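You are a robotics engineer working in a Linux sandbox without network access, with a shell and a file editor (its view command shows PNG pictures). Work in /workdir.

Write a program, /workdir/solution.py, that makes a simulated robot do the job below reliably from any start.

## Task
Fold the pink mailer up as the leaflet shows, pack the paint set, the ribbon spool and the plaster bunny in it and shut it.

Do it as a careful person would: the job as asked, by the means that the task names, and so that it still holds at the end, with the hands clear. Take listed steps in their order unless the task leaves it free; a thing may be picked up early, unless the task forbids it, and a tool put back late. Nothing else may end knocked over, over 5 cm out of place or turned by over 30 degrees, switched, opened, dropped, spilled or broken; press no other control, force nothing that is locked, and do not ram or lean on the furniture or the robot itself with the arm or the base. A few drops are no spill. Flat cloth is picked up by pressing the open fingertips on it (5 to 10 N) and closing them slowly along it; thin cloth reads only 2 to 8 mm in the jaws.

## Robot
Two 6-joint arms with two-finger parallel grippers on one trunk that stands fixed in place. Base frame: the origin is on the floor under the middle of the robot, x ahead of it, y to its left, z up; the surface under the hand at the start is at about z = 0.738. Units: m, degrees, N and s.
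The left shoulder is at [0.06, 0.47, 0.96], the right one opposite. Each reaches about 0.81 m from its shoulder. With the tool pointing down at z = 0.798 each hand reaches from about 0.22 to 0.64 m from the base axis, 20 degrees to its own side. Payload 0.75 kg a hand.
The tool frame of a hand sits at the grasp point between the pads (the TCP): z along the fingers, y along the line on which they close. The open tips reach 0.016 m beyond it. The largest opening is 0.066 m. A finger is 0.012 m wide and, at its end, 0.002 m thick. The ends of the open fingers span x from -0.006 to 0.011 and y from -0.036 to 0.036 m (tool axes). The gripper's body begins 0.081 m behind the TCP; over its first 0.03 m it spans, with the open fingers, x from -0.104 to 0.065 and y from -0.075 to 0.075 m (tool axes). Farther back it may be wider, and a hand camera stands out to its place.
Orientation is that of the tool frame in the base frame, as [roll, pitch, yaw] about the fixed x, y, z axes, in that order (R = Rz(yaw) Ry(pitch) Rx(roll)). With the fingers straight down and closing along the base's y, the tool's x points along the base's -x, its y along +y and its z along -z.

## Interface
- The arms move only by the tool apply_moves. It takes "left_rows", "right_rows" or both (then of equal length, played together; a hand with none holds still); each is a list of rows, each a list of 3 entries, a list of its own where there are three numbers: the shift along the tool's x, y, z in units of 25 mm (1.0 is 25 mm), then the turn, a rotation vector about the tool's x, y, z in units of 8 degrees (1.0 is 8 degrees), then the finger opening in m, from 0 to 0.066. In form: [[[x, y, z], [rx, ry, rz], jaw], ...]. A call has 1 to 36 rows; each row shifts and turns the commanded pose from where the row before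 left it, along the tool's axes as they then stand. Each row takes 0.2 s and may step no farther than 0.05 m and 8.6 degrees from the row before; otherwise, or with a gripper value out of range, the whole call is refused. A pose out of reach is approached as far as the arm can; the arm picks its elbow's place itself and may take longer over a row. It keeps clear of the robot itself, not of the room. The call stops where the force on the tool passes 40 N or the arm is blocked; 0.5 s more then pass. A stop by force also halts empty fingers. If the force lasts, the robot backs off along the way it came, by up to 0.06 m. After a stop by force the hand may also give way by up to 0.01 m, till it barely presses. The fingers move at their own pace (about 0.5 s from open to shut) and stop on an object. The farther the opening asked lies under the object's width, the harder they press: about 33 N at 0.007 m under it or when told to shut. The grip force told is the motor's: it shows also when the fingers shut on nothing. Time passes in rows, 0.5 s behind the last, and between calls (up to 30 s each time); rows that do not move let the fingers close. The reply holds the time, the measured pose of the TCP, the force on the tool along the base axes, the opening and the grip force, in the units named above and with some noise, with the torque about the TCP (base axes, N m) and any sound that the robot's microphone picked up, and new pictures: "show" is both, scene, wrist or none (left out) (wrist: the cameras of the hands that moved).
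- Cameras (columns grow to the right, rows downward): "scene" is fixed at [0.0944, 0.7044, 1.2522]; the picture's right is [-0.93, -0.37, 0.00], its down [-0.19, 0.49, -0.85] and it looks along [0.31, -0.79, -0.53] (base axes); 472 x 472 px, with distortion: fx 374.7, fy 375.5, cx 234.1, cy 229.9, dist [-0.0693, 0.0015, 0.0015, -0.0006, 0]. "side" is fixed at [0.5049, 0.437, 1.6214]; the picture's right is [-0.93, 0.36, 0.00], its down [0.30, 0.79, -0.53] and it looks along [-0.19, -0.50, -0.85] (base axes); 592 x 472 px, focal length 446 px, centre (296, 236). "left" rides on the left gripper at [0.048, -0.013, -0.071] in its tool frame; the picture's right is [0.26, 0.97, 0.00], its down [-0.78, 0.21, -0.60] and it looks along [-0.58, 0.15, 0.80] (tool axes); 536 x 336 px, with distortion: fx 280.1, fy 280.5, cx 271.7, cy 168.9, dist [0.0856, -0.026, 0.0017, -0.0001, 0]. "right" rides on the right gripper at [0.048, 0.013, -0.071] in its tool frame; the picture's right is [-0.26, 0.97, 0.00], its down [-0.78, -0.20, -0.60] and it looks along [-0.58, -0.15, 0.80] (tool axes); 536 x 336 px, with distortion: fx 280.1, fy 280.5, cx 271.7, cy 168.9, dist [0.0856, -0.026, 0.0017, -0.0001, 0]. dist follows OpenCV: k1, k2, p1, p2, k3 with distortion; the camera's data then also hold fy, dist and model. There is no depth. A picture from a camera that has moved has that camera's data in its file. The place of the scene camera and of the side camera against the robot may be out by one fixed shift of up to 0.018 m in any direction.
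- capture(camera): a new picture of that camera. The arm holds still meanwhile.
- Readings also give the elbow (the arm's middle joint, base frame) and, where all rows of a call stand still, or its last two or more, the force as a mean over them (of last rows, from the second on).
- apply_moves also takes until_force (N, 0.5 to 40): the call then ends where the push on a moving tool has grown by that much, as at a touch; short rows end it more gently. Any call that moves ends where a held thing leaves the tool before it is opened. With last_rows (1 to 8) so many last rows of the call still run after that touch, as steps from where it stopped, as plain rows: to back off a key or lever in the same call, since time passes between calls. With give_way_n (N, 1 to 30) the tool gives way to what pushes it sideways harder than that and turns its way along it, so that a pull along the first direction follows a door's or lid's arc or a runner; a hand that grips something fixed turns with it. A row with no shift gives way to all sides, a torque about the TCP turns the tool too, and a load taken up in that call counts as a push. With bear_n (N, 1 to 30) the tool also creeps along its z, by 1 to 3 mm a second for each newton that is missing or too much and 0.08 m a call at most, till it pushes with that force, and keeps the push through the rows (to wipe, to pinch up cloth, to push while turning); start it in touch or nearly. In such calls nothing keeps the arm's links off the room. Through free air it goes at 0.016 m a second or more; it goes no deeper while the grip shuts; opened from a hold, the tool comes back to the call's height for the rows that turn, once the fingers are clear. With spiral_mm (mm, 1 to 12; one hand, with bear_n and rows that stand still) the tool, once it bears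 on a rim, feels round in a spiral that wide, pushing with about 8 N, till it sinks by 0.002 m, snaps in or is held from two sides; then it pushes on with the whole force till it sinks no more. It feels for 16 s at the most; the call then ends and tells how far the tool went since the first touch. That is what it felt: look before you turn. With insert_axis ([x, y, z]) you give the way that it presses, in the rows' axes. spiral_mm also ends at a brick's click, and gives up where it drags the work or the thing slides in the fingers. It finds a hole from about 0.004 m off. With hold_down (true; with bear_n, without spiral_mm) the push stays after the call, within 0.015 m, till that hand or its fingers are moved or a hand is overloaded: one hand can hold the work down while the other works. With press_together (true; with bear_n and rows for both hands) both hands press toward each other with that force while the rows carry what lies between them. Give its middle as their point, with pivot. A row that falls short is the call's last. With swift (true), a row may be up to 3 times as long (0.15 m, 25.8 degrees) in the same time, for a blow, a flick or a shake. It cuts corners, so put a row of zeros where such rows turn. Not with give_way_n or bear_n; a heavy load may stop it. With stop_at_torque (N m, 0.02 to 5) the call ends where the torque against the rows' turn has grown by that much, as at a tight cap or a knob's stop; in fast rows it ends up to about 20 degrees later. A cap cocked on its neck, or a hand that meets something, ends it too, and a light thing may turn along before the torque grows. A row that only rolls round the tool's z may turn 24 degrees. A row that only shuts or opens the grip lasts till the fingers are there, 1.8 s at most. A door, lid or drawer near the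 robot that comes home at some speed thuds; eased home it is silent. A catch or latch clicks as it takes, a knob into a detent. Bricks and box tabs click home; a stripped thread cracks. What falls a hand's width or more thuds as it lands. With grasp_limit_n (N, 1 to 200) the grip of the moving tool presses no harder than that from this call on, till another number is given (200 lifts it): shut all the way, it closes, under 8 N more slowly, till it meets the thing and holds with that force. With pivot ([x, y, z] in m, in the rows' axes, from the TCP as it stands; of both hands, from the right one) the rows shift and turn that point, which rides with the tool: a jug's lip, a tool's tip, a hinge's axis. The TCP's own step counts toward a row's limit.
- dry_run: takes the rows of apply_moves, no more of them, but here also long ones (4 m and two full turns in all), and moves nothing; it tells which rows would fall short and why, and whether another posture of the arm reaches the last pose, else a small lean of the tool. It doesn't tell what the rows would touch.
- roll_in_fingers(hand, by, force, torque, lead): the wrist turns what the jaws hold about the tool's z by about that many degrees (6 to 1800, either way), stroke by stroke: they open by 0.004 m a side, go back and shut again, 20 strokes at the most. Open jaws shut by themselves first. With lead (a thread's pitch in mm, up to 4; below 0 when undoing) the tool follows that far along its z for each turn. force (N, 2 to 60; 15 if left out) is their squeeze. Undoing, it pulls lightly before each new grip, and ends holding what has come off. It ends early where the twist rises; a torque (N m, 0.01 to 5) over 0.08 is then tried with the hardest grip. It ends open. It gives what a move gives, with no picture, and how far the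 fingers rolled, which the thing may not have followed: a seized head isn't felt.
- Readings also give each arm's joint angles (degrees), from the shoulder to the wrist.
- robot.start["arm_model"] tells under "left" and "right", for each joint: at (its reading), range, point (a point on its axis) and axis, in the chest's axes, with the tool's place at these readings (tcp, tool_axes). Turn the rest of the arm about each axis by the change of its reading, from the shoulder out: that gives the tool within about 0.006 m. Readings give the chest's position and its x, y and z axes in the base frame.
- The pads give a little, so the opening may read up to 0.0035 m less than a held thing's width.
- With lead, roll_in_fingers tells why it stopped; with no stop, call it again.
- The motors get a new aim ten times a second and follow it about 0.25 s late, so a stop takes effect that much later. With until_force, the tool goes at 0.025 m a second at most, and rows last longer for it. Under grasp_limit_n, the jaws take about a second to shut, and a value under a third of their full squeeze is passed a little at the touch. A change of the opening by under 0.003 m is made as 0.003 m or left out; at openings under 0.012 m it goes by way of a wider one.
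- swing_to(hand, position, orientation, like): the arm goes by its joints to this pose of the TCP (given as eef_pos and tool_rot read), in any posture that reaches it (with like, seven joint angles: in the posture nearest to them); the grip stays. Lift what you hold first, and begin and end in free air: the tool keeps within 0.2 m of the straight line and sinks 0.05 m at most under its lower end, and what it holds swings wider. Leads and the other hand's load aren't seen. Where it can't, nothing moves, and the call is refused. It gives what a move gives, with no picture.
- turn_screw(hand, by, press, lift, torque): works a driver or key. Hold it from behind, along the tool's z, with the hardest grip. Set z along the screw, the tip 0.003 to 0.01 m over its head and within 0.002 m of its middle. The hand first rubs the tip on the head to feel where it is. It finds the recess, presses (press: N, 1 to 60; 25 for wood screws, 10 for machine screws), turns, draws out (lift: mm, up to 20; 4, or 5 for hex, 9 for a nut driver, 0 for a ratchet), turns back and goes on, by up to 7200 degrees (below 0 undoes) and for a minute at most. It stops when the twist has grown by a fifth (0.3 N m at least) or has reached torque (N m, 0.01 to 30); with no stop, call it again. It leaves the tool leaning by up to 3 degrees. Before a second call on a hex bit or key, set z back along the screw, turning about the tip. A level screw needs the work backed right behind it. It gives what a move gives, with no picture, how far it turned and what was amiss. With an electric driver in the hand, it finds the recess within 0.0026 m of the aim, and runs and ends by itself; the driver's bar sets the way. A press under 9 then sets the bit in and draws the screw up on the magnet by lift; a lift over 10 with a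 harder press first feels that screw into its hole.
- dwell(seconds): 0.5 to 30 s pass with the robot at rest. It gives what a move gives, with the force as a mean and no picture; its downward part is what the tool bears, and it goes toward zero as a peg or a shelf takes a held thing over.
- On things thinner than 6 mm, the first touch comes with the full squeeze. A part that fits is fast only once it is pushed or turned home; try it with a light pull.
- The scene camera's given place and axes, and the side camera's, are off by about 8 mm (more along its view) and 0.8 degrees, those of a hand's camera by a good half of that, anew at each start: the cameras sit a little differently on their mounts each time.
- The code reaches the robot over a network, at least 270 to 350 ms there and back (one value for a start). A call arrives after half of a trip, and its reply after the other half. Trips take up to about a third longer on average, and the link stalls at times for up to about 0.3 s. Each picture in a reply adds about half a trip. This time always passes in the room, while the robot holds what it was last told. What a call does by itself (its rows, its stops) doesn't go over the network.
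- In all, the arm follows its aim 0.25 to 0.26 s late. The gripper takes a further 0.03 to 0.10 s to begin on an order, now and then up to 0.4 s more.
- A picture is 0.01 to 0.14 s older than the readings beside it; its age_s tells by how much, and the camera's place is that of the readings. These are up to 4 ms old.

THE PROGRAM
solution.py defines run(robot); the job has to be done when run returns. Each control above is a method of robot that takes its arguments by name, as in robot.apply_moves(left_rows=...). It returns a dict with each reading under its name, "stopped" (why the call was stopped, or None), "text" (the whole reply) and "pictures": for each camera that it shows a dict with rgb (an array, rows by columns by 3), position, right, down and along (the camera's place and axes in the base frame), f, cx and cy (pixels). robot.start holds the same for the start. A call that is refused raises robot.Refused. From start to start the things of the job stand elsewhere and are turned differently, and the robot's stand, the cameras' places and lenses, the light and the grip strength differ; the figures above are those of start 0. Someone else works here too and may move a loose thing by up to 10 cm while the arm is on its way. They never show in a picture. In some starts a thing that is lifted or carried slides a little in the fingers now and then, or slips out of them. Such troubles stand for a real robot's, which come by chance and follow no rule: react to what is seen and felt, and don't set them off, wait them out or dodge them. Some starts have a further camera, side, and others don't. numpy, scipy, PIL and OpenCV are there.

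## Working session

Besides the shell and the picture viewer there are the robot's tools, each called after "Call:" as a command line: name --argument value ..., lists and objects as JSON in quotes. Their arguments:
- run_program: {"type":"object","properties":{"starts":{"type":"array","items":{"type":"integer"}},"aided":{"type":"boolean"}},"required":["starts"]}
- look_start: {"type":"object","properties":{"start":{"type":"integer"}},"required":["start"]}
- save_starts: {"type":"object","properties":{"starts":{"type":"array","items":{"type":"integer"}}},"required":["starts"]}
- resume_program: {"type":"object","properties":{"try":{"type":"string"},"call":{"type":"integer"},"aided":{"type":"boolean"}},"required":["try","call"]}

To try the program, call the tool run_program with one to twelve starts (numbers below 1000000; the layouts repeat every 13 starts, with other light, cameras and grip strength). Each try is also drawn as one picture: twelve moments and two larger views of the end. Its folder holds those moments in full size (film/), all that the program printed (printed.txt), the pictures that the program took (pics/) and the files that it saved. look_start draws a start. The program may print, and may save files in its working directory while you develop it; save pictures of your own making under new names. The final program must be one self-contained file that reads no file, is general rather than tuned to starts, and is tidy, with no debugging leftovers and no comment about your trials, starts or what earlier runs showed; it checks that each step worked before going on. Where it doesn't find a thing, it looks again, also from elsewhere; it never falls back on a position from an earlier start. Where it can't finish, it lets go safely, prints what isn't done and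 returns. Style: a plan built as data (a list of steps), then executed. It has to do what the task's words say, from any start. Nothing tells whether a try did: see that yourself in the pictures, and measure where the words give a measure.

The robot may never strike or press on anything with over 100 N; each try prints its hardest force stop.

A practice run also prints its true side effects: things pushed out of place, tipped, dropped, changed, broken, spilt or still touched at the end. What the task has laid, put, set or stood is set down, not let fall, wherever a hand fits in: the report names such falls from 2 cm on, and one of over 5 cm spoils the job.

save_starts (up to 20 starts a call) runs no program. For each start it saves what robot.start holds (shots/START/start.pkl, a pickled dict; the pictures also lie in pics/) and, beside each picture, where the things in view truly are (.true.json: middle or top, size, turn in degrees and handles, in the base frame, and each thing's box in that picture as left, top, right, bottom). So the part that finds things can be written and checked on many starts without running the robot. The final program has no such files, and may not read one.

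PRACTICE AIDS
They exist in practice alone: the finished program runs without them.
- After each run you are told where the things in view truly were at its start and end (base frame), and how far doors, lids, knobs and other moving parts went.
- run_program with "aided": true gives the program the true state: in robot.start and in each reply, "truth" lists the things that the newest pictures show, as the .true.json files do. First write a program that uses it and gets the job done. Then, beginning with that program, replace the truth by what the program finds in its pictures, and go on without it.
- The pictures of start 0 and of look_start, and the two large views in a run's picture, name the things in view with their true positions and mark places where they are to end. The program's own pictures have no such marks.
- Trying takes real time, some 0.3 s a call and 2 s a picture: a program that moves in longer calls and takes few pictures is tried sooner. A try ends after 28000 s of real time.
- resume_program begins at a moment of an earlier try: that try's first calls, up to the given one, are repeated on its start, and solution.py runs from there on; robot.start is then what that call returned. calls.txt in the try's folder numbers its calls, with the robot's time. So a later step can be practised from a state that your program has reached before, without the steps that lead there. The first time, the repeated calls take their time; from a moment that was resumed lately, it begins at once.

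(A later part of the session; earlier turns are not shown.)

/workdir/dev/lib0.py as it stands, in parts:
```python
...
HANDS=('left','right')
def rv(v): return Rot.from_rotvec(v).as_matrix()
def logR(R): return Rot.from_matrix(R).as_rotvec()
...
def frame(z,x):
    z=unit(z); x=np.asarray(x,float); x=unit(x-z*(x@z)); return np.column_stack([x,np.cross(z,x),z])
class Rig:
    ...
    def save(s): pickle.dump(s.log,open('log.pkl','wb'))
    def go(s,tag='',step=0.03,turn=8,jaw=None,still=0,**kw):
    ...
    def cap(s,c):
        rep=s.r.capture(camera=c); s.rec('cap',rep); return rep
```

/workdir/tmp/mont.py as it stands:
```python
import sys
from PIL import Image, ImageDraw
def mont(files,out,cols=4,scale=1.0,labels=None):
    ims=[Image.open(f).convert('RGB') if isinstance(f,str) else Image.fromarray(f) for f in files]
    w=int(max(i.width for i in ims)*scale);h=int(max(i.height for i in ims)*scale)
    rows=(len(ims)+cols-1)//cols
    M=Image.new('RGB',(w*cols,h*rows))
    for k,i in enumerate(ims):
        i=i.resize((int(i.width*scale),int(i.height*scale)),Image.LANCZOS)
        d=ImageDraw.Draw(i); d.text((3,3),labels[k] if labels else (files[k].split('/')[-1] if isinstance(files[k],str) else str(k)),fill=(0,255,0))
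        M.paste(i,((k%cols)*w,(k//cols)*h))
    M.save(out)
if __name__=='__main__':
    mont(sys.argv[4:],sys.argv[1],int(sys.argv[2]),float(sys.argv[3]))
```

```bash
cd /workdir; ls runs/002_start0 runs/002_start0/*/; cut -c1-330 runs/002_start0/printed.txt | grep -v '^right_\|^chest'; head -8 runs/002_start0/calls.txt | cut -c1-200
```

```text
runs/002_start0:
calls.txt
film
film.png
log.pkl
pics
printed.txt
solution.py

runs/002_start0/film/:
00_0s.png
01_6s.png
02_12s.png
03_18s.png
04_24s.png
05_31s.png
06_44s.png
07_50s.png
08_56s.png
09_62s.png
10_67s.png
11_69s.png

runs/002_start0/pics/:
000_left.json
000_left.png
000_right.json
000_right.png
000_scene.json
000_scene.png
000_side.json
000_side.png
006_side.json
006_side.png
008_left.json
008_left.png
011_left.json
011_left.png
013_left.json
013_left.png
016_left.json
016_left.png
017_right.json
017_right.png
019_left.json
019_left.png
022_left.json
022_left.png
024_left.json
024_left.png
027_left.json
027_left.png
029_left.json
029_left.png
050_left.json
050_left.png
a left t 2.6 p [0.3002 0.2989 1.    ] err [ 0.2 -1.1  0. ] [-0.4  0.1 -0.2] F [5.6, -5.8, 1.7] 0.0661 None
a right t 2.6 p [ 0.303  -0.3001  0.9994] err [ 3.  -0.1 -0.6] [-0.4  0.3  0. ] F [6.9, 3.8, 1.7] 0.0661 None
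t: 2.6
left_eef_pos: [0.3002, 0.2989, 1.0]
left_tool_rot: [-179.6, -0.1, 179.8]
left_contact_force: [5.6, -5.8, 1.7]
left_ft_torque: [0.12, 0.09, 0.08]
left_finger_gap: 0.0661
left_grasp_force: 0.1
left_joint angles: [35.2, -10.9, 0.0, 113.6, 0.5, 77.1, 34.8]
left_elbow: [0.061, 0.469, 1.266]
left joints allow a turn about the tool's z of: [210.0, -140.0]
right joints allow a turn about the tool's z of: [140.0, -210.0]
dict_keys(['stopped', 'text', 't', 'left_eef_pos', 'left_tool_rot', 'left_contact_force', 'left_ft_torque', 'left_finger_gap', 'left_grasp_force', 'left_joint angles', 'left_elbow', 'right_eef_pos', 'right_tool_rot', 'right_contact_force', 'right_ft_torque', 'right_finger_gap', 'right_grasp_force', 'right_joint angles', 'right_e
still left t 3.7 p [0.3001 0.299  0.9999] err [ 0.1 -1.  -0.1] [-0.5  0.1 -0.2] F [6.2, -5.0, 2.5] 0.0661 None
still right t 3.7 p [ 0.3029 -0.2998  0.9993] err [ 2.9  0.2 -0.7] [-0.4  0.1  0. ] F [8.1, 4.0, 1.6] 0.0661 None
still left t 4.7 p [0.3001 0.299  0.9999] err [ 0.1 -1.  -0.1] [-0.5  0.1 -0.2] F [4.1, -5.4, 2.1] 0.0661 None
still right t 4.7 p [ 0.3029 -0.2998  0.9993] err [ 2.9  0.2 -0.7] [-0.4  0.1  0. ] F [6.5, 3.5, 1.3] 0.0661 None
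still left t 5.8 p [0.3001 0.299  0.9999] err [ 0.1 -1.  -0.1] [-0.5  0.1 -0.2] F [5.7, -6.2, 2.2] 0.0661 None
still right t 5.8 p [ 0.3029 -0.2998  0.9993] err [ 2.9  0.2 -0.7] [-0.4  0.1  0. ] F [6.5, 3.6, 0.7] 0.0661 None
taken
dict_keys(['stopped', 'text', 'taken', 'truth', 'pictures'])
b left t 9.4 p [0.2817 0.032  1.0022] err [1.7 2.  2.2] [ 0.  -0.5  0.2] F [-10.9, 15.4, -4.8] 0.0661 None
b left t 11.5 p [0.2988 0.0473 0.9073] err [-1.2 -2.7  7.3] [-0.8 -0.5 -0.2] F [0.8, -2.2, 3.5] 0.0661 None
b left t 13.8 p [0.3483 0.0148 0.8989] err [-71.7  44.8  18.9] [-1.3 -1.  -0.6] F [-0.3, -1.3, 1.9] 0.0661 None
b left t 17.7 p [0.2274 0.2969 0.993 ] err [-72.6  46.9  13. ] [-0.7 -0.2  0. ] F [2.5, -5.8, 1.8] 0.0661 None
b right t 17.7 p [ 0.2992 -0.2544  0.9789] err [-0.8 -4.4 -1.1] [-0.3 -0.3 -0.7] F [-5.6, -4.9, -1.5] 0.0661 None
c left t 21.2 p [0.275  0.2086 0.9967] err [-75.   48.6  16.7] [-0.6 -0.6 -0.5] F [0.1, -1.3, 4.6] 0.0661 None
c right t 21.2 p [ 0.3495 -0.0538  0.9284] err [-0.5 -3.8 -1.6] [-0.6 -0.3  0.1] F [-7.5, -10.0, -1.8] 0.0661 None
c right t 23.8 p [ 0.35   -0.0526  0.9286] err [ 0.  -2.6 -1.4] [-0.8 -0.2  0. ] F [-7.8, -10.7, -1.0] 0.0 None
c right t 27.5 p [ 0.3519 -0.0241  0.9271] err [ 1.9 -4.1 -2.9] [-0.8 -0.1  0.2] F [-8.4, -13.3, -1.9] 0.0 None
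c right t 31.3 p [ 0.3516 -0.0227  0.9276] err [ 1.6 -2.7 -2.4] [-0.9 -0.2  0.5] F [-8.0, -12.1, -2.3] 0.0 None
c right t 33.9 p [ 0.3521 -0.0227  0.9274] err [ 2.1 -2.7 -2.6] [-0.9 -0.2  0.2] F [-4.9, -8.9, -1.0] 0.0658 None
d right t 37.7 p [ 0.3019 -0.2978  0.9988] err [ 1.9  2.2 -1.2] [-0.4 -0.2 -0.2] F [6.3, 5.3, 0.6] 0.0658 None
d left t 41.1 p [0.2101 0.0542 0.8042] err [-69.9  54.2  14.2] [-0.  -0.6 -0.2] F [-2.2, 8.8, 0.9] 0.0 None
dn left t 42.6 p [0.2101 0.0533 0.8003] err [-69.9  53.3  14.3] [ 0.3 -0.4 -0.1] F [-2.6, 8.8, 3.4] 0.0 None
dn left t 44.0 p [0.2103 0.0529 0.7971] err [-69.7  52.9  15.1] [ 0.2 -0.5 -0.1] F [-2.1, 7.7, 3.0] 0.0 None
dn left t 45.5 p [0.2105 0.0527 0.793 ] err [-69.5  52.7  15. ] [ 0.3 -0.4 -0.1] F [-2.8, 8.6, 1.6] 0.0 None
dn left t 47.0 p [0.2106 0.0526 0.7889] err [-69.4  52.6  14.9] [ 0.3 -0.4 -0.1] F [-3.1, 6.8, 1.9] 0.0 None
dn left t 48.4 p [0.2106 0.0523 0.785 ] err [-69.4  52.3  15. ] [ 0.2 -0.4 -0.1] F [-2.5, 7.6, 3.8] 0.0 None
dn left t 49.9 p [0.2113 0.051  0.7819] err [-68.7  51.   15.9] [-0.  -0.5 -0.1] F [-1.0, 4.6, 2.4] 0.0 None
dn left t 51.3 p [0.211  0.0511 0.7782] err [-69.   51.1  16.2] [-0.  -0.5 -0.1] F [-1.4, 4.2, 3.4] 0.0 None
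dn left t 52.8 p [0.2108 0.0514 0.7733] err [-69.2  51.4  15.3] [ 0.1 -0.5 -0.1] F [-1.1, 4.9, 3.2] 0.0 None
dn left t 54.2 p [0.2111 0.0512 0.7693] err [-68.9  51.2  15.3] [ 0.1 -0.5 -0.1] F [-1.8, 6.9, 2.8] 0.0 None
dn left t 55.7 p [0.2112 0.0513 0.7651] err [-68.8  51.3  15.1] [ 0.1 -0.5 -0.1] F [-1.8, 5.9, 2.9] 0.0 None
dn left t 57.2 p [0.2111 0.051  0.7608] err [-68.9  51.   14.8] [ 0.1 -0.5 -0.1] F [-0.9, 6.3, 2.8] 0.0 None
dn left t 58.2 p [0.2111 0.051  0.7608] err [-68.9  51.   18.8] [ 0.1 -0.5 -0.1] F [-2.0, 6.8, 3.5] 0.0 None
dn left t 59.3 p [0.2111 0.051  0.7608] err [-68.9  51.   22.8] [ 0.1 -0.5 -0.1] F [-1.8, 6.3, 2.7] 0.0 None
dn left t 60.3 p [0.2111 0.051  0.7608] err [-68.9  51.   26.8] [ 0.1 -0.5 -0.1] F [-1.4, 6.3, 3.4] 0.0 None
t: 60.3
left_eef_pos: [0.2111, 0.051, 0.7608]
left_tool_rot: [179.9, 0.5, 179.9]
left_contact_force: [-1.4, 6.3, 3.4]
left_ft_torque: [0.1, -0.05, -0.23]
left_finger_gap: 0.0
left_grasp_force: 25.6
left_joint angles: [70.4, 36.5, 0.0, 96.7, -0.6, 46.8, 70.6]
left_elbow: [0.1361, 0.2571, 1.166]
left hand out of reach, approached as far as the arm can: row 1 (row 1: the arm would meet the robot's body; short by 0.004 m and 0.0 degrees)
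left joints allow a turn about the tool's z of: [0.0, -10.0]
d left t 62.1 p [0.2087 0.0554 0.8041] err [-71.3  55.4  14.1] [ 1.4 -0.  -0.1] F [0.3, 1.0, -5.7] 0.0 None
uf left t 66.2 p [0.2121 0.047  0.7642] err [-67.9  47.   34.2] [-0.4 -0.7 -0.1] F [1.1, -0.7, 2.9] 0.0 None
t: 66.2
left_eef_pos: [0.2121, 0.047, 0.7642]
left_tool_rot: [-179.6, 0.7, 179.9]
left_contact_force: [1.1, -0.7, 2.9]
left_ft_torque: [0.14, -0.06, -0.08]
left_finger_gap: 0.0
left_grasp_force: 25.5
left_joint angles: [70.4, 36.4, 0.0, 96.1, -0.6, 46.9, 70.7]
left_elbow: [0.1362, 0.2571, 1.166]
left hand out of reach, approached as far as the arm can: row 16 (row 16: the arm would meet the robot's body; short by 0.004 m and 0.0 degrees)
left joints allow a turn about the tool's z of: [10.0, -10.0]
still left t 67.2 p [0.2121 0.047  0.7642] err [-67.9  47.   34.2] [-0.4 -0.7 -0.1] F [-0.2, -1.9, 2.7] 0.0 None
up left t 68.5 p [0.2091 0.0544 0.7995] err [-70.9  54.4  19.5] [ 1.2 -0.1 -0.1] F [0.2, -0.1, -5.2] 0.0 None
{'stopped': None, 'text': 'left hand would fall short: row 1 (row 1: joint 2 at its end (1 is at the shoulder); short by 0.217 m and 0.0 degrees; no clear posture reaches the last pose from here)', 'left hand would fall short': 'row 1 (row 1: joint 2 at its end (1 is at the shoulder); short by 0.217 m and 0.0 degrees; no clear p
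1 2.6 s apply_moves
2 3.7 s apply_moves
3 4.7 s apply_moves
4 5.8 s apply_moves
5 6.1 s capture
6 9.4 s apply_moves
7 9.7 s capture
8 11.5 s apply_moves
```

```bash
cd /workdir; P=runs/002_start0/pics; python3 tmp/mont.py tmp/a.png 3 1 $P/008_left.png $P/011_left.png $P/013_left.png $P/016_left.png $P/019_left.png $P/022_left.png $P/024_left.png $P/027_left.png $P/029_left.png $P/050_left.png $P/017_right.png
```

```text
(no output)
```

View /workdir/tmp/a.png

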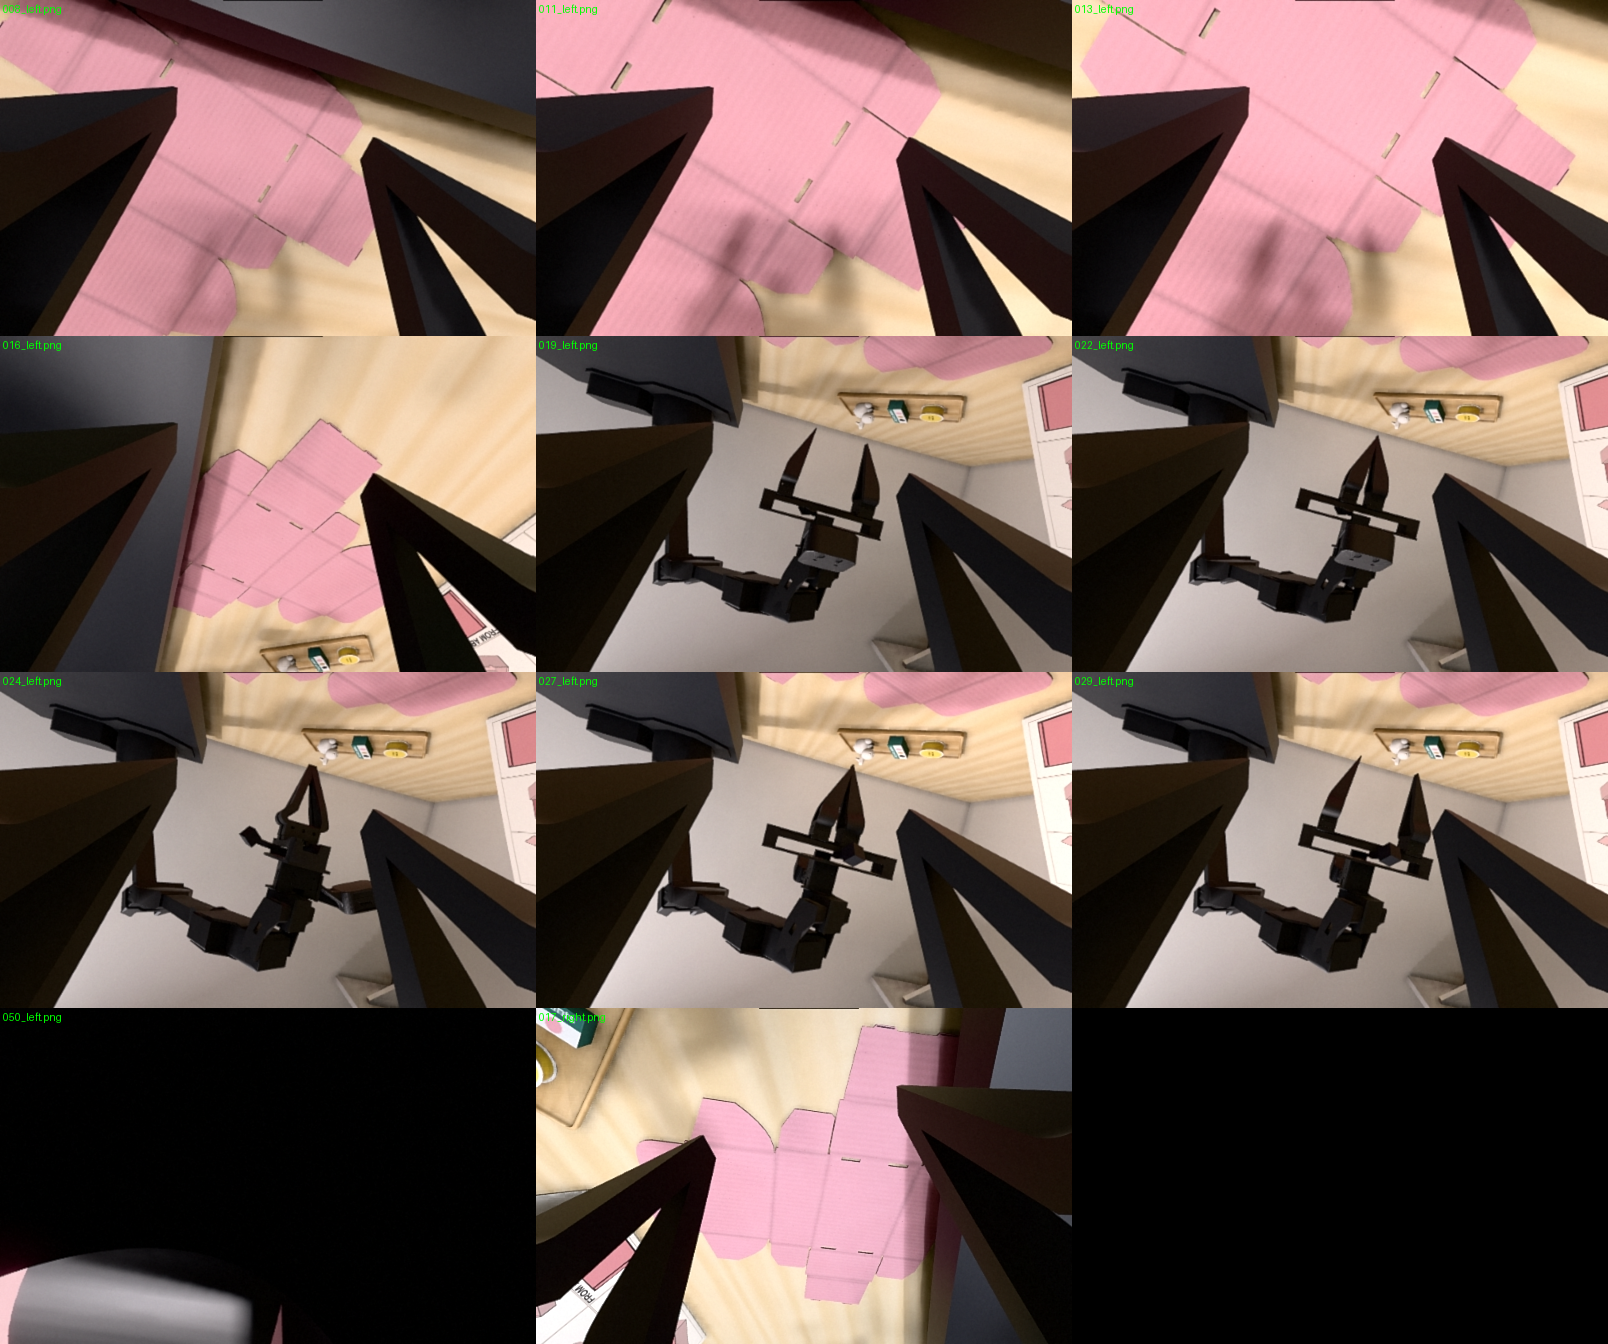

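View /workdir/runs/002_start0/film/05_31s.png

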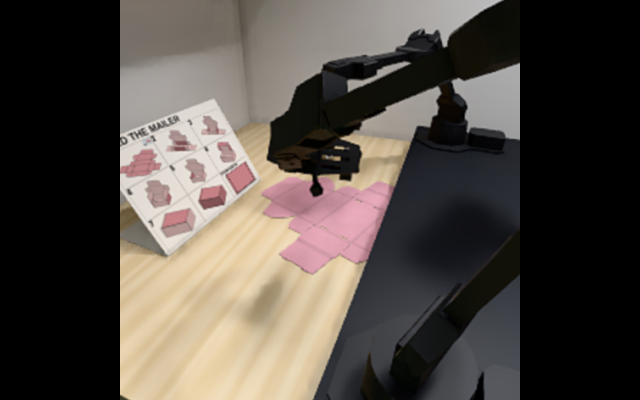

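```bash
cd /workdir; cat > dev/vis0.py <<'E'
import numpy as np, cv2, pickle, json, glob
def project(cam,P):
    d=np.asarray(P,float)-cam['position']
    z=d@cam['along']; x=d@cam['right']/z; y=d@cam['down']/z
    if 'dist' in cam:
        k1,k2,p1,p2,k3=cam['dist']; r2=x*x+y*y; k=1+k1*r2+k2*r2*r2+k3*r2**3
        x,y=x*k+2*p1*x*y+p2*(r2+2*x*x), y*k+p1*(r2+2*y*y)+2*p2*x*y
    return np.stack([cam['f']*x+cam['cx'],cam.get('fy',cam['f'])*y+cam['cy']],-1)
def truth(s):
    T={}
    for f in glob.glob(f'shots/{s}/pics/*.true.json'):
        for t in json.load(open(f))['things']: T[t['name']]=t
    return T
def mframe(m):
    a=np.radians(m['yaw']+90); return np.array(m['centre']),np.array([[np.cos(a),-np.sin(a),0],[np.sin(a),np.cos(a),0],[0,0,1]])
def rectify(cam,c,R,k=2):
    u=np.arange(330*k,-150*k,-1)/k/1000; v=np.arange(260*k,-260*k,-1)/k/1000
    U,V=np.meshgrid(u,v,indexing='ij'); P=c+np.stack([U,V,0*U+0.0015],-1)@R.T
    m=project(cam,P).astype(np.float32)
    return cv2.remap(cam['rgb'],m[...,0],m[...,1],cv2.INTER_CUBIC)
E
python3 - <<'E'
import sys; sys.path+=['dev','tmp']
from vis0 import *
from PIL import Image
st=pickle.load(open('shots/12/start.pkl','rb')); c,R=mframe(truth(12)['pink mailer'])
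a=rectify(st['pictures']['side'],c,R)
Image.fromarray(a).save('tmp/a.png')
L=pickle.load(open('runs/002_start0/log.pkl','rb'))
for tag,cmd,rep in L[:16]: print(tag,[t['name'].replace('pink mailer ','').replace('left','L').replace('right','R') for t in rep['truth'] if 'now' in t])
E
```

```text
start ['L back ear', 'back wall', 'L outer wall', 'L wall top', 'L lid wing', 'lid', 'L inner wall', 'L front ear', 'front wall', 'R back ear']
a ['L inner wall', 'R inner wall', 'L wall top', 'R back ear', 'R wall top', 'R lid wing', 'L front ear', 'L outer wall', 'R outer wall', 'L back ear']
still ['L inner wall', 'R inner wall', 'L wall top', 'R back ear', 'R wall top', 'R lid wing', 'L front ear', 'L outer wall', 'R outer wall', 'L back ear']
still ['L inner wall', 'R inner wall', 'L wall top', 'R back ear', 'R wall top', 'R lid wing', 'L front ear', 'L outer wall', 'R outer wall', 'L back ear']
still ['L inner wall', 'R inner wall', 'L wall top', 'R back ear', 'R wall top', 'R lid wing', 'L front ear', 'L outer wall', 'R outer wall', 'L back ear']
cap ['L inner wall', 'R inner wall', 'L wall top', 'R back ear', 'R wall top', 'R lid wing', 'L front ear', 'L outer wall', 'R outer wall', 'L back ear']
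b ['front wall', 'L outer wall', 'back wall', 'L front ear', 'R inner wall', 'L back ear', 'L wall top', 'R back ear', 'R wall top', 'R outer wall', 'R lid wing']
cap ['front wall', 'L outer wall', 'back wall', 'L front ear', 'R inner wall', 'L back ear', 'L wall top', 'R back ear', 'R wall top', 'R outer wall', 'R lid wing']
b ['L outer wall', 'back wall', 'L back ear', 'front wall', 'L wall top', 'L front ear', 'L inner wall', 'R outer wall', 'lid', 'L lid wing', 'R back ear']
cap ['L outer wall', 'back wall', 'L back ear', 'front wall', 'L wall top', 'L front ear', 'L inner wall', 'R outer wall', 'lid', 'L lid wing', 'R back ear']
b ['back wall', 'L back ear', 'L outer wall', 'lid', 'L lid wing', 'L wall top', 'R back ear', 'front wall', 'L front ear', 'R outer wall', 'L inner wall']
cap ['back wall', 'L back ear', 'L outer wall', 'lid', 'L wall top', 'L lid wing', 'R back ear', 'front wall', 'L front ear', 'L inner wall', 'R outer wall']
b ['R inner wall', 'R back ear', 'R wall top', 'R outer wall', 'R lid wing', 'L inner wall', 'L front ear', 'L wall top', 'L outer wall', 'R front ear', 'back wall']
cap ['R inner wall', 'R back ear', 'R wall top', 'R outer wall', 'R lid wing', 'L inner wall', 'L front ear', 'L wall top', 'L outer wall', 'R front ear', 'back wall']
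cap ['R inner wall', 'R back ear', 'R wall top', 'R outer wall', 'R lid wing', 'L inner wall', 'L front ear', 'L wall top', 'L outer wall', 'R front ear', 'back wall']
c ['back wall', 'R back ear', 'lid', 'R lid wing', 'R outer wall', 'L back ear', 'L lid wing', 'R wall top', 'L outer wall', 'front wall', 'tuck flap']
```

View /workdir/tmp/a.png

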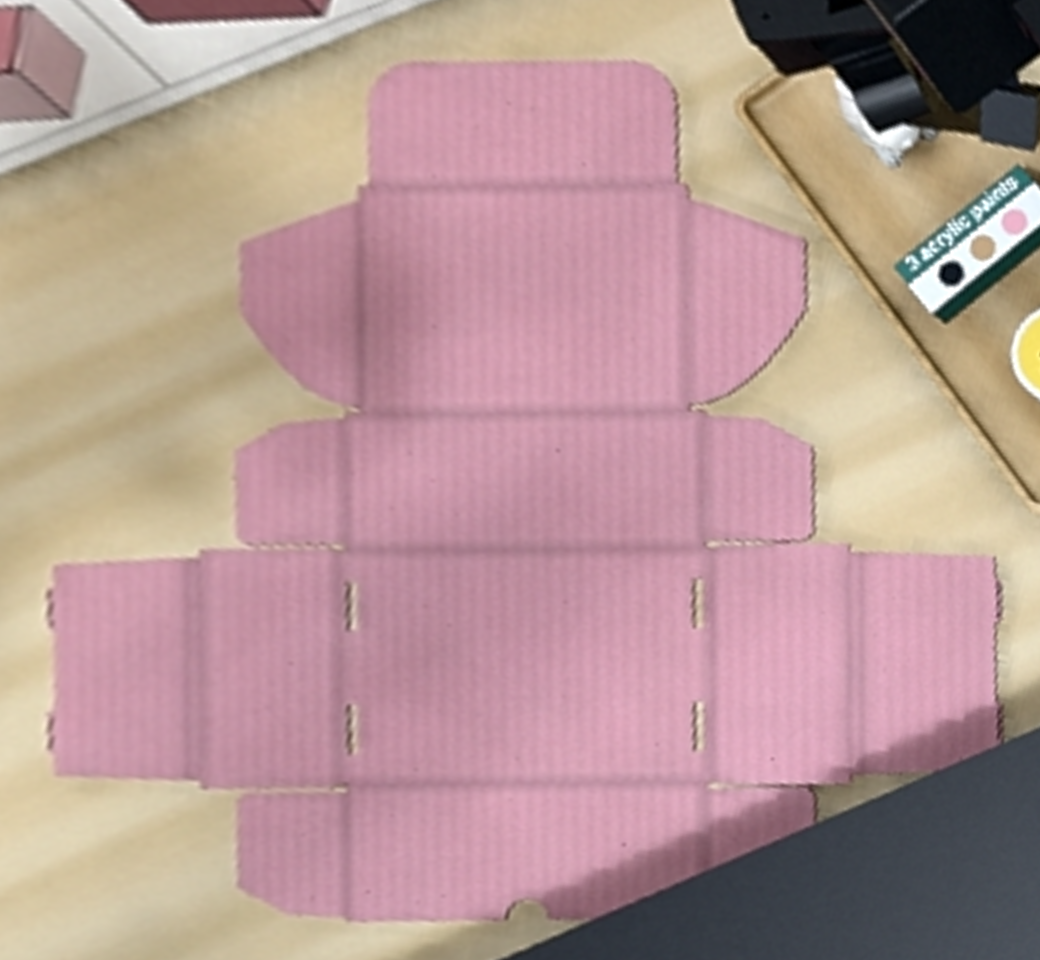

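```bash
cd /workdir; cat > dev/kin0.py <<'E'
SIDE={'left':1,'right':-1}
UPPER,FORE,HAND,BEND=0.3059,0.3000,0.1997,np.radians(11.25)
LIM=np.radians([[-175,175],[-104,70],[14,178],[-175,175],[-105,126],[-175,175]])
def Rx(a): return rv([a,0,0])
def Ry(a): return rv([0,a,0])
def Rz(a): return rv([0,0,a])
def shoulder(h): return np.array([0.06,0.47*SIDE[h],0.96])
TOOL=np.array([[0,0,1],[0,1,0],[-1,0,0.]])
def fk(h,q,full=False):
    s=-SIDE[h]; R=Rz(s*q[0]); e=shoulder(h)+R@Ry(q[1]+BEND)@[0,0,UPPER]
    R=R@Ry(q[1]+q[2]-np.pi/2); w=e+R[:,0]*FORE
    R=R@Rx(s*q[3])@Ry(q[4])@Rx(s*q[5])@TOOL
    return (w+R[:,2]*HAND,R,e,w) if full else (w+R[:,2]*HAND,R)
def ik(h,p,R):
    s=-SIDE[h]; d=np.asarray(p)-R[:,2]*HAND-shoulder(h); n=np.linalg.norm(d)
    if n>UPPER+FORE-0.0005: return None
    az=np.arctan2(d[1],d[0]); a=np.arccos((UPPER**2+n*n-FORE**2)/(2*UPPER*n)); b=np.arccos((FORE**2+n*n-UPPER**2)/(2*FORE*n))
    q1=np.arccos(d[2]/n)-a-BEND; q2=a+b+BEND
    M=(Rz(az)@Ry(q1+q2-np.pi/2)).T@R@TOOL.T
    q=np.array([s*az,q1,q2,s*np.arctan2(M[1,0],-M[2,0]),np.arccos(np.clip(M[0,0],-1,1)),s*np.arctan2(M[0,1],M[0,2])])
    return q
def margin(h,p,R):
    q=ik(h,p,R)
    return -99 if q is None else np.degrees(min((q-LIM[:,0]).min(),(LIM[:,1]-q).min()))
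def joints(rep,h): return np.radians(np.delete(rep[h+'_joint angles'],2))
E
cat dev/lib0.py dev/kin0.py - > tmp/t.py <<'E'
L=pickle.load(open('runs/002_start0/log.pkl','rb'))
for tag,cmd,rep in L[::4]:
  if 't' in rep:
    for h in HANDS:
        q=joints(rep,h); p,R=fk(h,q); R2=Rot.from_euler('xyz',rep[h+'_tool_rot'],degrees=True).as_matrix()
        print(h,((p-rep[h+'_eef_pos'])*1000).round(1),np.degrees(logR(R@R2.T)).round(1),np.degrees(ik(h,rep[h+'_eef_pos'],R2)-q).round(1))
E
python3 tmp/t.py | head -12
cat dev/lib0.py dev/kin0.py - > solution.py <<'E'
def run(robot):
    g=Rig(robot)
    m=[t for t in robot.start['truth'] if t['name']=='pink mailer'][0]; c=np.array(m['centre'])
    rng=np.random.default_rng(1)
    try:
        D=frame([0,0,-1],[-1,0,0])
        home={h:(np.array([0.33,0.33*SIDE[h],1.0]),frame([0,0,-1],[-1,SIDE[h],0])) for h in HANDS}
        rep=g.go('a',**home)
        for h in HANDS:
            rep=robot.swing_to(hand=h,position=home[h][0].tolist(),orientation=Rot.from_matrix(home[h][1]).as_euler('xyz',degrees=True).tolist())
            print('swing',rep['t'],rep[h+'_eef_pos'],rep[h+'_tool_rot'])
        g.cap('scene'); g.cap('side')
        for h in HANDS:
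            n=0
            while n<26:
                p=c+rng.uniform([-0.04,-0.08,0.035],[0.14,0.2,0.22])*[1,SIDE[h],1]
                R=rv(np.r_[rng.normal(0,0.35,2),0])@Rz(rng.uniform(-1.3,1.3))@frame([0,0,-1],[-0.5,SIDE[h],0])
                if margin(h,p,R)<4 or ik(h,p,R)[4]<0.4: continue
                body=p+np.array([[x,y,z] for x in(-0.11,0.065) for y in (-.075,.075) for z in (-.08,-.15)])@R.T
                if body[:,0].min()<0.2 or body[:,2].min()<0.78: continue
                cam=p+R@[0.048,0,-0.071]; d=R@[-0.58,0,0.8]; hit=cam+d*(c[2]-cam[2])/d[2]
                if d[2]>-0.5 or np.linalg.norm(hit-c-[0.04,0,0])>0.13: continue
                g.go('v',**{h:(p,R)},still=2); g.cap(h); n+=1
                if n%9==0: g.cap('side'); g.cap('scene')
            R=frame([0,0,-1],[0,SIDE[h],0])
            g.go('d',**{h:(c+[0,0.04*SIDE[h],0.05],R)})
            for z in (0.024,0.02,0.016,0.012,0.008,0.004,0,-0.005,-0.01,-0.015):
                g.go('dn',**{h:(c+[0,0.04*SIDE[h],z],R)},still=2)
                if z in (0.024,0.008,-0.015): g.cap(h)
            g.go('up',**{h:(c+[0,0.04*SIDE[h],0.1],R)},jaw=0,still=3); g.cap(h)
            g.go('up',**{h:(c+[0,0.04*SIDE[h],0.1],R)},jaw=0.03,still=3); g.cap(h)
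            g.go('a',**{h:home[h]})
    finally: g.save(); print('.'*50+'\n'*3000)
E
```

```text
left [ 0.4 -0.  -0.1] [-0.1  0.   0. ] [ 0.1 -0.   0.1 -0.1  0.   0. ]
right [ 0.1  0.1 -0.4] [-0.   0.1  0.1] [-0.  -0.1  0.   0.   0.   0.1]
left [-0.2 -0.3 -0.2] [ 0.   0.1 -0.1] [-0.1 -0.1  0.  -0.  -0.1  0. ]
right [ 0.4  0.2 -0.1] [-0.  -0.   0.1] [ 0.  -0.1  0.   0.   0.   0.1]
left [ 0.  -0.5 -0.2] [-0.  -0.  -0.1] [-0.  -0.1  0.1 -0.  -0.   0. ]
right [ 0.5  0.2 -0. ] [-0.  -0.   0.1] [ 0.  -0.1  0.1  0.   0.   0.1]
left [0.  0.1 0. ] [ 0.1 -0.  -0. ] [-0.  -0.   0.   0.1 -0.  -0. ]
right [ 0.1 -0.1  0.2] [-0.1 -0.   0. ] [-0.   0.   0.   0.1 -0.   0. ]
left [-0.1  0.1 -0. ] [ 0.1  0.1 -0.1] [ 0.  -0.   0.1 -0.1 -0.1  0.2]
right [-0.  -0.1 -0. ] [0.  0.1 0.1] [ 0.  -0.   0.  -0.1 -0.   0.1]
left [-0.5  0.3 -0.3] [ 0.1  0.  -0.1] [-0.   0.  -0.1 -0.   0.   0.1]
right [-0.  -0.1 -0. ] [0.  0.1 0.1] [ 0.  -0.   0.  -0.1 -0.   0.1]
```

Call:
run_program --starts '[7,9,4]' --aided true

```text
start 7: the program ran to its end; ended at 243 s after 155 calls; force stops 2, the hardest at 40 N; side effects: none; picture: runs/003_start7/film.png
truly, at the start (base frame, m): pink mailer middle [0.316, -0.009, 0.732], turned -98.0 degrees; paint set middle [0.526, -0.303, 0.747], turned 132.0 degrees; pink mailer inside top [0.32, -0.009, 0.734], turned -98.0 degrees; ribbon spool middle [0.58, -0.259, 0.746], turned 129.0 degrees; plaster bunny middle [0.463, -0.353, 0.766], turned -141.0 degrees; pink mailer back wall middle [0.408, -0.022, 0.732], turned to -0.0 degrees (shut 90.0, open 0.0); pink mailer left back ear middle [0.423, 0.093, 0.732], turned to 0.0 degrees (shut 90.0, open 0.0); pink mailer left outer wall middle [0.334, 0.118, 0.732], turned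 to -0.0 degrees (shut 90.0, open 0.0); pink mailer front wall middle [0.223, 0.005, 0.732], turned to -0.0 degrees (shut 90.0, open 0.0); pink mailer right back ear middle [0.39, -0.137, 0.732], turned to 0.0 degrees (shut 90.0, open 0.0); pink mailer right outer wall middle [0.297, -0.135, 0.732], turned to -0.0 degrees (shut 90.0, open 0.0); pink mailer lid middle [0.499, -0.035, 0.732], turned to -0.0 degrees (shut 90.0, open 0.0); pink mailer left wall top middle [0.339, 0.156, 0.732], turned to 0.0 degrees (shut 90.0, open 0.0); pink mailer left front ear middle [0.241, 0.12, 0.732], turned to -0.0 degrees (shut 90.0, open 0.0); packing tray middle [0.522, -0.306, 0.737], turned 129.0 degrees; pink mailer left lid wing middle [0.515, 0.072, 0.732], turned to 0.0 degrees (shut 90.0, open 0.0)
truly, at the end (base frame, m): pink mailer middle [0.344, -0.018, 0.733], turned -100.0 degrees; paint set middle [0.526, -0.303, 0.747], turned 132.0 degrees; pink mailer inside top [0.348, -0.019, 0.734], turned -100.0 degrees; ribbon spool middle [0.58, -0.259, 0.746], turned 129.0 degrees; plaster bunny middle [0.463, -0.353, 0.766], turned -141.0 degrees; pink mailer right inner wall middle [0.307, -0.218, 0.733], turned to 0.0 degrees (shut 90.0, open 0.0); pink mailer right wall top middle [0.314, -0.181, 0.733], turned to 0.0 degrees (shut 90.0, open 0.0); pink mailer left inner wall middle [0.381, 0.182, 0.733], turned to 0.0 degrees (shut 90.0, open 0.0); pink mailer right outer wall middle [0.321, -0.144, 0.733], turned to 0.0 degrees (shut 90.0, open 0.0); packing tray middle [0.522, -0.306, 0.737], turned 129.0 degrees; pink mailer left wall top middle [0.374, 0.145, 0.733], turned to 0.0 degrees (shut 90.0, open 0.0); pink mailer right back ear middle [0.413,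 -0.149, 0.733], turned to 0.1 degrees (shut 90.0, open 0.0); pink mailer left outer wall middle [0.367, 0.108, 0.733], turned to 0.1 degrees (shut 90.0, open 0.0); pink mailer left front ear middle [0.274, 0.113, 0.733], turned to 0.0 degrees (shut 90.0, open 0.0); pink mailer right front ear middle [0.232, -0.116, 0.733], turned to 0.0 degrees (shut 90.0, open 0.0); pink mailer right lid wing middle [0.507, -0.158, 0.733], turned to 0.0 degrees (shut 90.0, open 0.0)
truly, parts that move: pink mailer back wall turns from 90 (shut) to 0 (open) degrees: -0 at the start, -0 to -0 on the way, -0 at the end; pink mailer left back ear turns from 90 (shut) to 0 (open) degrees: 0 at the start, 0 to 0 on the way, 0 at the end; pink mailer left outer wall turns from 90 (shut) to 0 (open) degrees: -0 at the start, -0 to 0.1 on the way, 0.1 at the end; pink mailer front wall turns from 90 (shut) to 0 (open) degrees: -0 at the start, -0 to 0.1 on the way, 0.1 at the end; pink mailer right back ear turns from 90 (shut) to 0 (open) degrees: 0 at the start, 0 to 0.1 on the way, 0.1 at the end; pink mailer right outer wall turns from 90 (shut) to 0 (open) degrees: -0 at the start, -0 to 0.1 on the way, 0 at the end; pink mailer lid turns from 90 (shut) to 0 (open) degrees: -0 at the start, -0 to -0 on the way, 0 at the end; pink mailer left wall top turns from 90 (shut) to 0 (open) degrees: 0 at the start, 0 to 0 on the way, 0 at the end

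start 9: the program ran to its end; ended at 242 s after 155 calls; force stops 2, the hardest at 41 N; side effects: none; picture: runs/003_start9/film.png
truly, at the start (base frame, m): pink mailer middle [0.335, -0.019, 0.742], turned -77.0 degrees; paint set middle [0.558, -0.388, 0.757], turned -171.0 degrees; pink mailer inside top [0.339, -0.018, 0.744], turned -77.0 degrees; ribbon spool middle [0.55, -0.318, 0.756], turned -174.0 degrees; plaster bunny middle [0.566, -0.468, 0.776], turned -84.0 degrees; pink mailer back wall middle [0.426, 0.001, 0.742], turned to -0.0 degrees (shut 90.0, open 0.0); pink mailer left outer wall middle [0.307, 0.106, 0.742], turned to -0.0 degrees (shut 90.0, open 0.0); pink mailer left back ear middle [0.4, 0.114, 0.742], turned to 0.0 degrees (shut 90.0, open 0.0); pink mailer front wall middle [0.244, -0.04, 0.742], turned to 0.0 degrees (shut 90.0, open 0.0); pink mailer left wall top middle [0.299, 0.143, 0.742], turned to 0.0 degrees (shut 90.0, open 0.0); pink mailer left front ear middle [0.22, 0.074, 0.742], turned to -0.0 degrees (shut 90.0, open 0.0); pink mailer right outer wall middle [0.363, -0.144, 0.742], turned to -0.0 degrees (shut 90.0, open 0.0); pink mailer right back ear middle [0.45, -0.113, 0.742], turned to 0.0 degrees (shut 90.0, open 0.0); pink mailer lid middle [0.516, 0.021, 0.742], turned to -0.0 degrees (shut 90.0, open 0.0); pink mailer left inner wall middle [0.291, 0.179, 0.742], turned to 0.0 degrees (shut 90.0, open 0.0); pink mailer right front ear middle [0.27, -0.153, 0.742], turned to -0.0 degrees (shut 90.0, open 0.0)
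truly, at the end (base frame, m): pink mailer middle [0.346, -0.02, 0.743], turned -78.0 degrees; paint set middle [0.558, -0.388, 0.757], turned -171.0 degrees; pink mailer inside top [0.35, -0.019, 0.744], turned -78.0 degrees; ribbon spool middle [0.55, -0.318, 0.756], turned -174.0 degrees; plaster bunny middle [0.566, -0.468, 0.776], turned -84.0 degrees; pink mailer right inner wall middle [0.39, -0.218, 0.743], turned to 0.0 degrees (shut 90.0, open 0.0); pink mailer left inner wall middle [0.303, 0.179, 0.743], turned to 0.0 degrees (shut 90.0, open 0.0); pink mailer right wall top middle [0.382, -0.182, 0.743], turned to -0.0 degrees (shut 90.0, open 0.0); pink mailer right front ear middle [0.281, -0.153, 0.743], turned to 0.0 degrees (shut 90.0, open 0.0); pink mailer left wall top middle [0.311, 0.143, 0.743], turned to 0.0 degrees (shut 90.0, open 0.0); pink mailer right outer wall middle [0.374, -0.145, 0.743], turned to 0.0 degrees (shut 90.0, open 0.0); pink mailer left outer wall middle [0.319, 0.106, 0.743], turned to 0.1 degrees (shut 90.0, open 0.0); pink mailer left back ear middle [0.412, 0.114, 0.743], turned to 0.0 degrees (shut 90.0, open 0.0); packing tray middle [0.558, -0.393, 0.747], turned -174.0 degrees; pink mailer right back ear middle [0.461, -0.114, 0.743], turned to 0.0 degrees (shut 90.0, open 0.0); pink mailer left lid wing middle [0.505, 0.125, 0.743], turned to 0.0 degrees (shut 90.0, open 0.0)
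truly, parts that move: pink mailer back wall turns from 90 (shut) to 0 (open) degrees: -0 at the start, -0 to -0 on the way, -0 at the end; pink mailer left outer wall turns from 90 (shut) to 0 (open) degrees: -0 at the start, -0 to 0.1 on the way, 0.1 at the end; pink mailer left back ear turns from 90 (shut) to 0 (open) degrees: 0 at the start, 0 to 0.1 on the way, 0 at the end; pink mailer front wall turns from 90 (shut) to 0 (open) degrees: 0 at the start, 0 to 0 on the way, 0 at the end; pink mailer left wall top turns from 90 (shut) to 0 (open) degrees: 0 at the start, 0 to 0 on the way, 0 at the end; pink mailer left front ear turns from 90 (shut) to 0 (open) degrees: -0 at the start, -0 to -0 on the way, 0 at the end; pink mailer right outer wall turns from 90 (shut) to 0 (open) degrees: -0 at the start, -0 to 0.1 on the way, 0 at the end; pink mailer right back ear turns from 90 (shut) to 0 (open) degrees: 0 at the start, 0 to 0 on the way, 0 at the end

start 4: the program ran to its end; ended at 246 s after 155 calls; force stops 2, the hardest at 40 N; side effects: none; picture: runs/003_start4/film.png
truly, at the start (base frame, m): pink mailer middle [0.327, 0.054, 0.742], turned -63.0 degrees; paint set middle [0.439, -0.34, 0.757], turned -162.0 degrees; pink mailer inside top [0.331, 0.056, 0.744], turned -63.0 degrees; ribbon spool middle [0.421, -0.273, 0.756], turned -165.0 degrees; plaster bunny middle [0.46, -0.417, 0.775], turned -75.0 degrees; packing tray middle [0.441, -0.345, 0.747], turned -165.0 degrees; pink mailer back wall middle [0.411, 0.097, 0.742], turned to -0.0 degrees (shut 90.0, open 0.0); pink mailer front wall middle [0.244, 0.011, 0.742], turned to 0.0 degrees (shut 90.0, open 0.0); pink mailer right outer wall middle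 [0.386, -0.06, 0.742], turned to -0.0 degrees (shut 90.0, open 0.0); pink mailer right back ear middle [0.462, -0.007, 0.742], turned to 0.0 degrees (shut 90.0, open 0.0); pink mailer left outer wall middle [0.269, 0.168, 0.742], turned to -0.0 degrees (shut 90.0, open 0.0); pink mailer right front ear middle [0.299, -0.092, 0.742], turned to -0.0 degrees (shut 90.0, open 0.0); pink mailer right wall top middle [0.403, -0.094, 0.742], turned to 0.0 degrees (shut 90.0, open 0.0); pink mailer left back ear middle [0.356, 0.199, 0.742], turned to 0.0 degrees (shut 90.0, open 0.0); pink mailer left front ear middle [0.192, 0.115, 0.742], turned to -0.0 degrees (shut 90.0, open 0.0); pink mailer lid middle [0.492, 0.139, 0.742], turned to -0.0 degrees (shut 90.0, open 0.0)
truly, at the end (base frame, m): pink mailer middle [0.345, 0.058, 0.742], turned -63.0 degrees; paint set middle [0.439, -0.34, 0.757], turned -162.0 degrees; pink mailer inside top [0.348, 0.06, 0.744], turned -63.0 degrees; ribbon spool middle [0.421, -0.273, 0.756], turned -165.0 degrees; plaster bunny middle [0.46, -0.417, 0.775], turned -75.0 degrees; packing tray middle [0.441, -0.345, 0.747], turned -165.0 degrees; pink mailer left inner wall middle [0.252, 0.239, 0.742], turned to 0.0 degrees (shut 90.0, open 0.0); pink mailer left back ear middle [0.373, 0.204, 0.742], turned to 0.0 degrees (shut 90.0, open 0.0); pink mailer left wall top middle [0.269, 0.206, 0.742], turned to 0.0 degrees (shut 90.0, open 0.0); pink mailer left lid wing middle [0.46, 0.239, 0.742], turned to 0.0 degrees (shut 90.0, open 0.0); pink mailer left outer wall middle [0.286, 0.172, 0.742], turned to 0.0 degrees (shut 90.0, open 0.0); pink mailer right inner wall middle [0.438, -0.122, 0.742], turned to -0.0 degrees (shut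 90.0, open 0.0); pink mailer left front ear middle [0.209, 0.12, 0.742], turned to 0.0 degrees (shut 90.0, open 0.0); pink mailer right front ear middle [0.316, -0.087, 0.742], turned to 0.0 degrees (shut 90.0, open 0.0); pink mailer back wall middle [0.428, 0.101, 0.742], turned to -0.0 degrees (shut 90.0, open 0.0); pink mailer lid middle [0.51, 0.143, 0.742], turned to 0.0 degrees (shut 90.0, open 0.0)
truly, parts that move: pink mailer back wall turns from 90 (shut) to 0 (open) degrees: -0 at the start, -0 to -0 on the way, -0 at the end; pink mailer front wall turns from 90 (shut) to 0 (open) degrees: 0 at the start, 0 to 0.1 on the way, 0 at the end; pink mailer right outer wall turns from 90 (shut) to 0 (open) degrees: -0 at the start, -0 to -0 on the way, 0 at the end; pink mailer right back ear turns from 90 (shut) to 0 (open) degrees: 0 at the start, 0 to 0.1 on the way, 0.1 at the end; pink mailer left outer wall turns from 90 (shut) to 0 (open) degrees: -0 at the start, -0 to 0.1 on the way, 0 at the end; pink mailer right front ear turns from 90 (shut) to 0 (open) degrees: -0 at the start, -0 to -0 on the way, 0 at the end; pink mailer right wall top turns from 90 (shut) to 0 (open) degrees: 0 at the start, 0 to 0 on the way, 0 at the end; pink mailer left back ear turns from 90 (shut) to 0 (open) degrees: 0 at the start, 0 to 0 on the way, 0 at the end
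```

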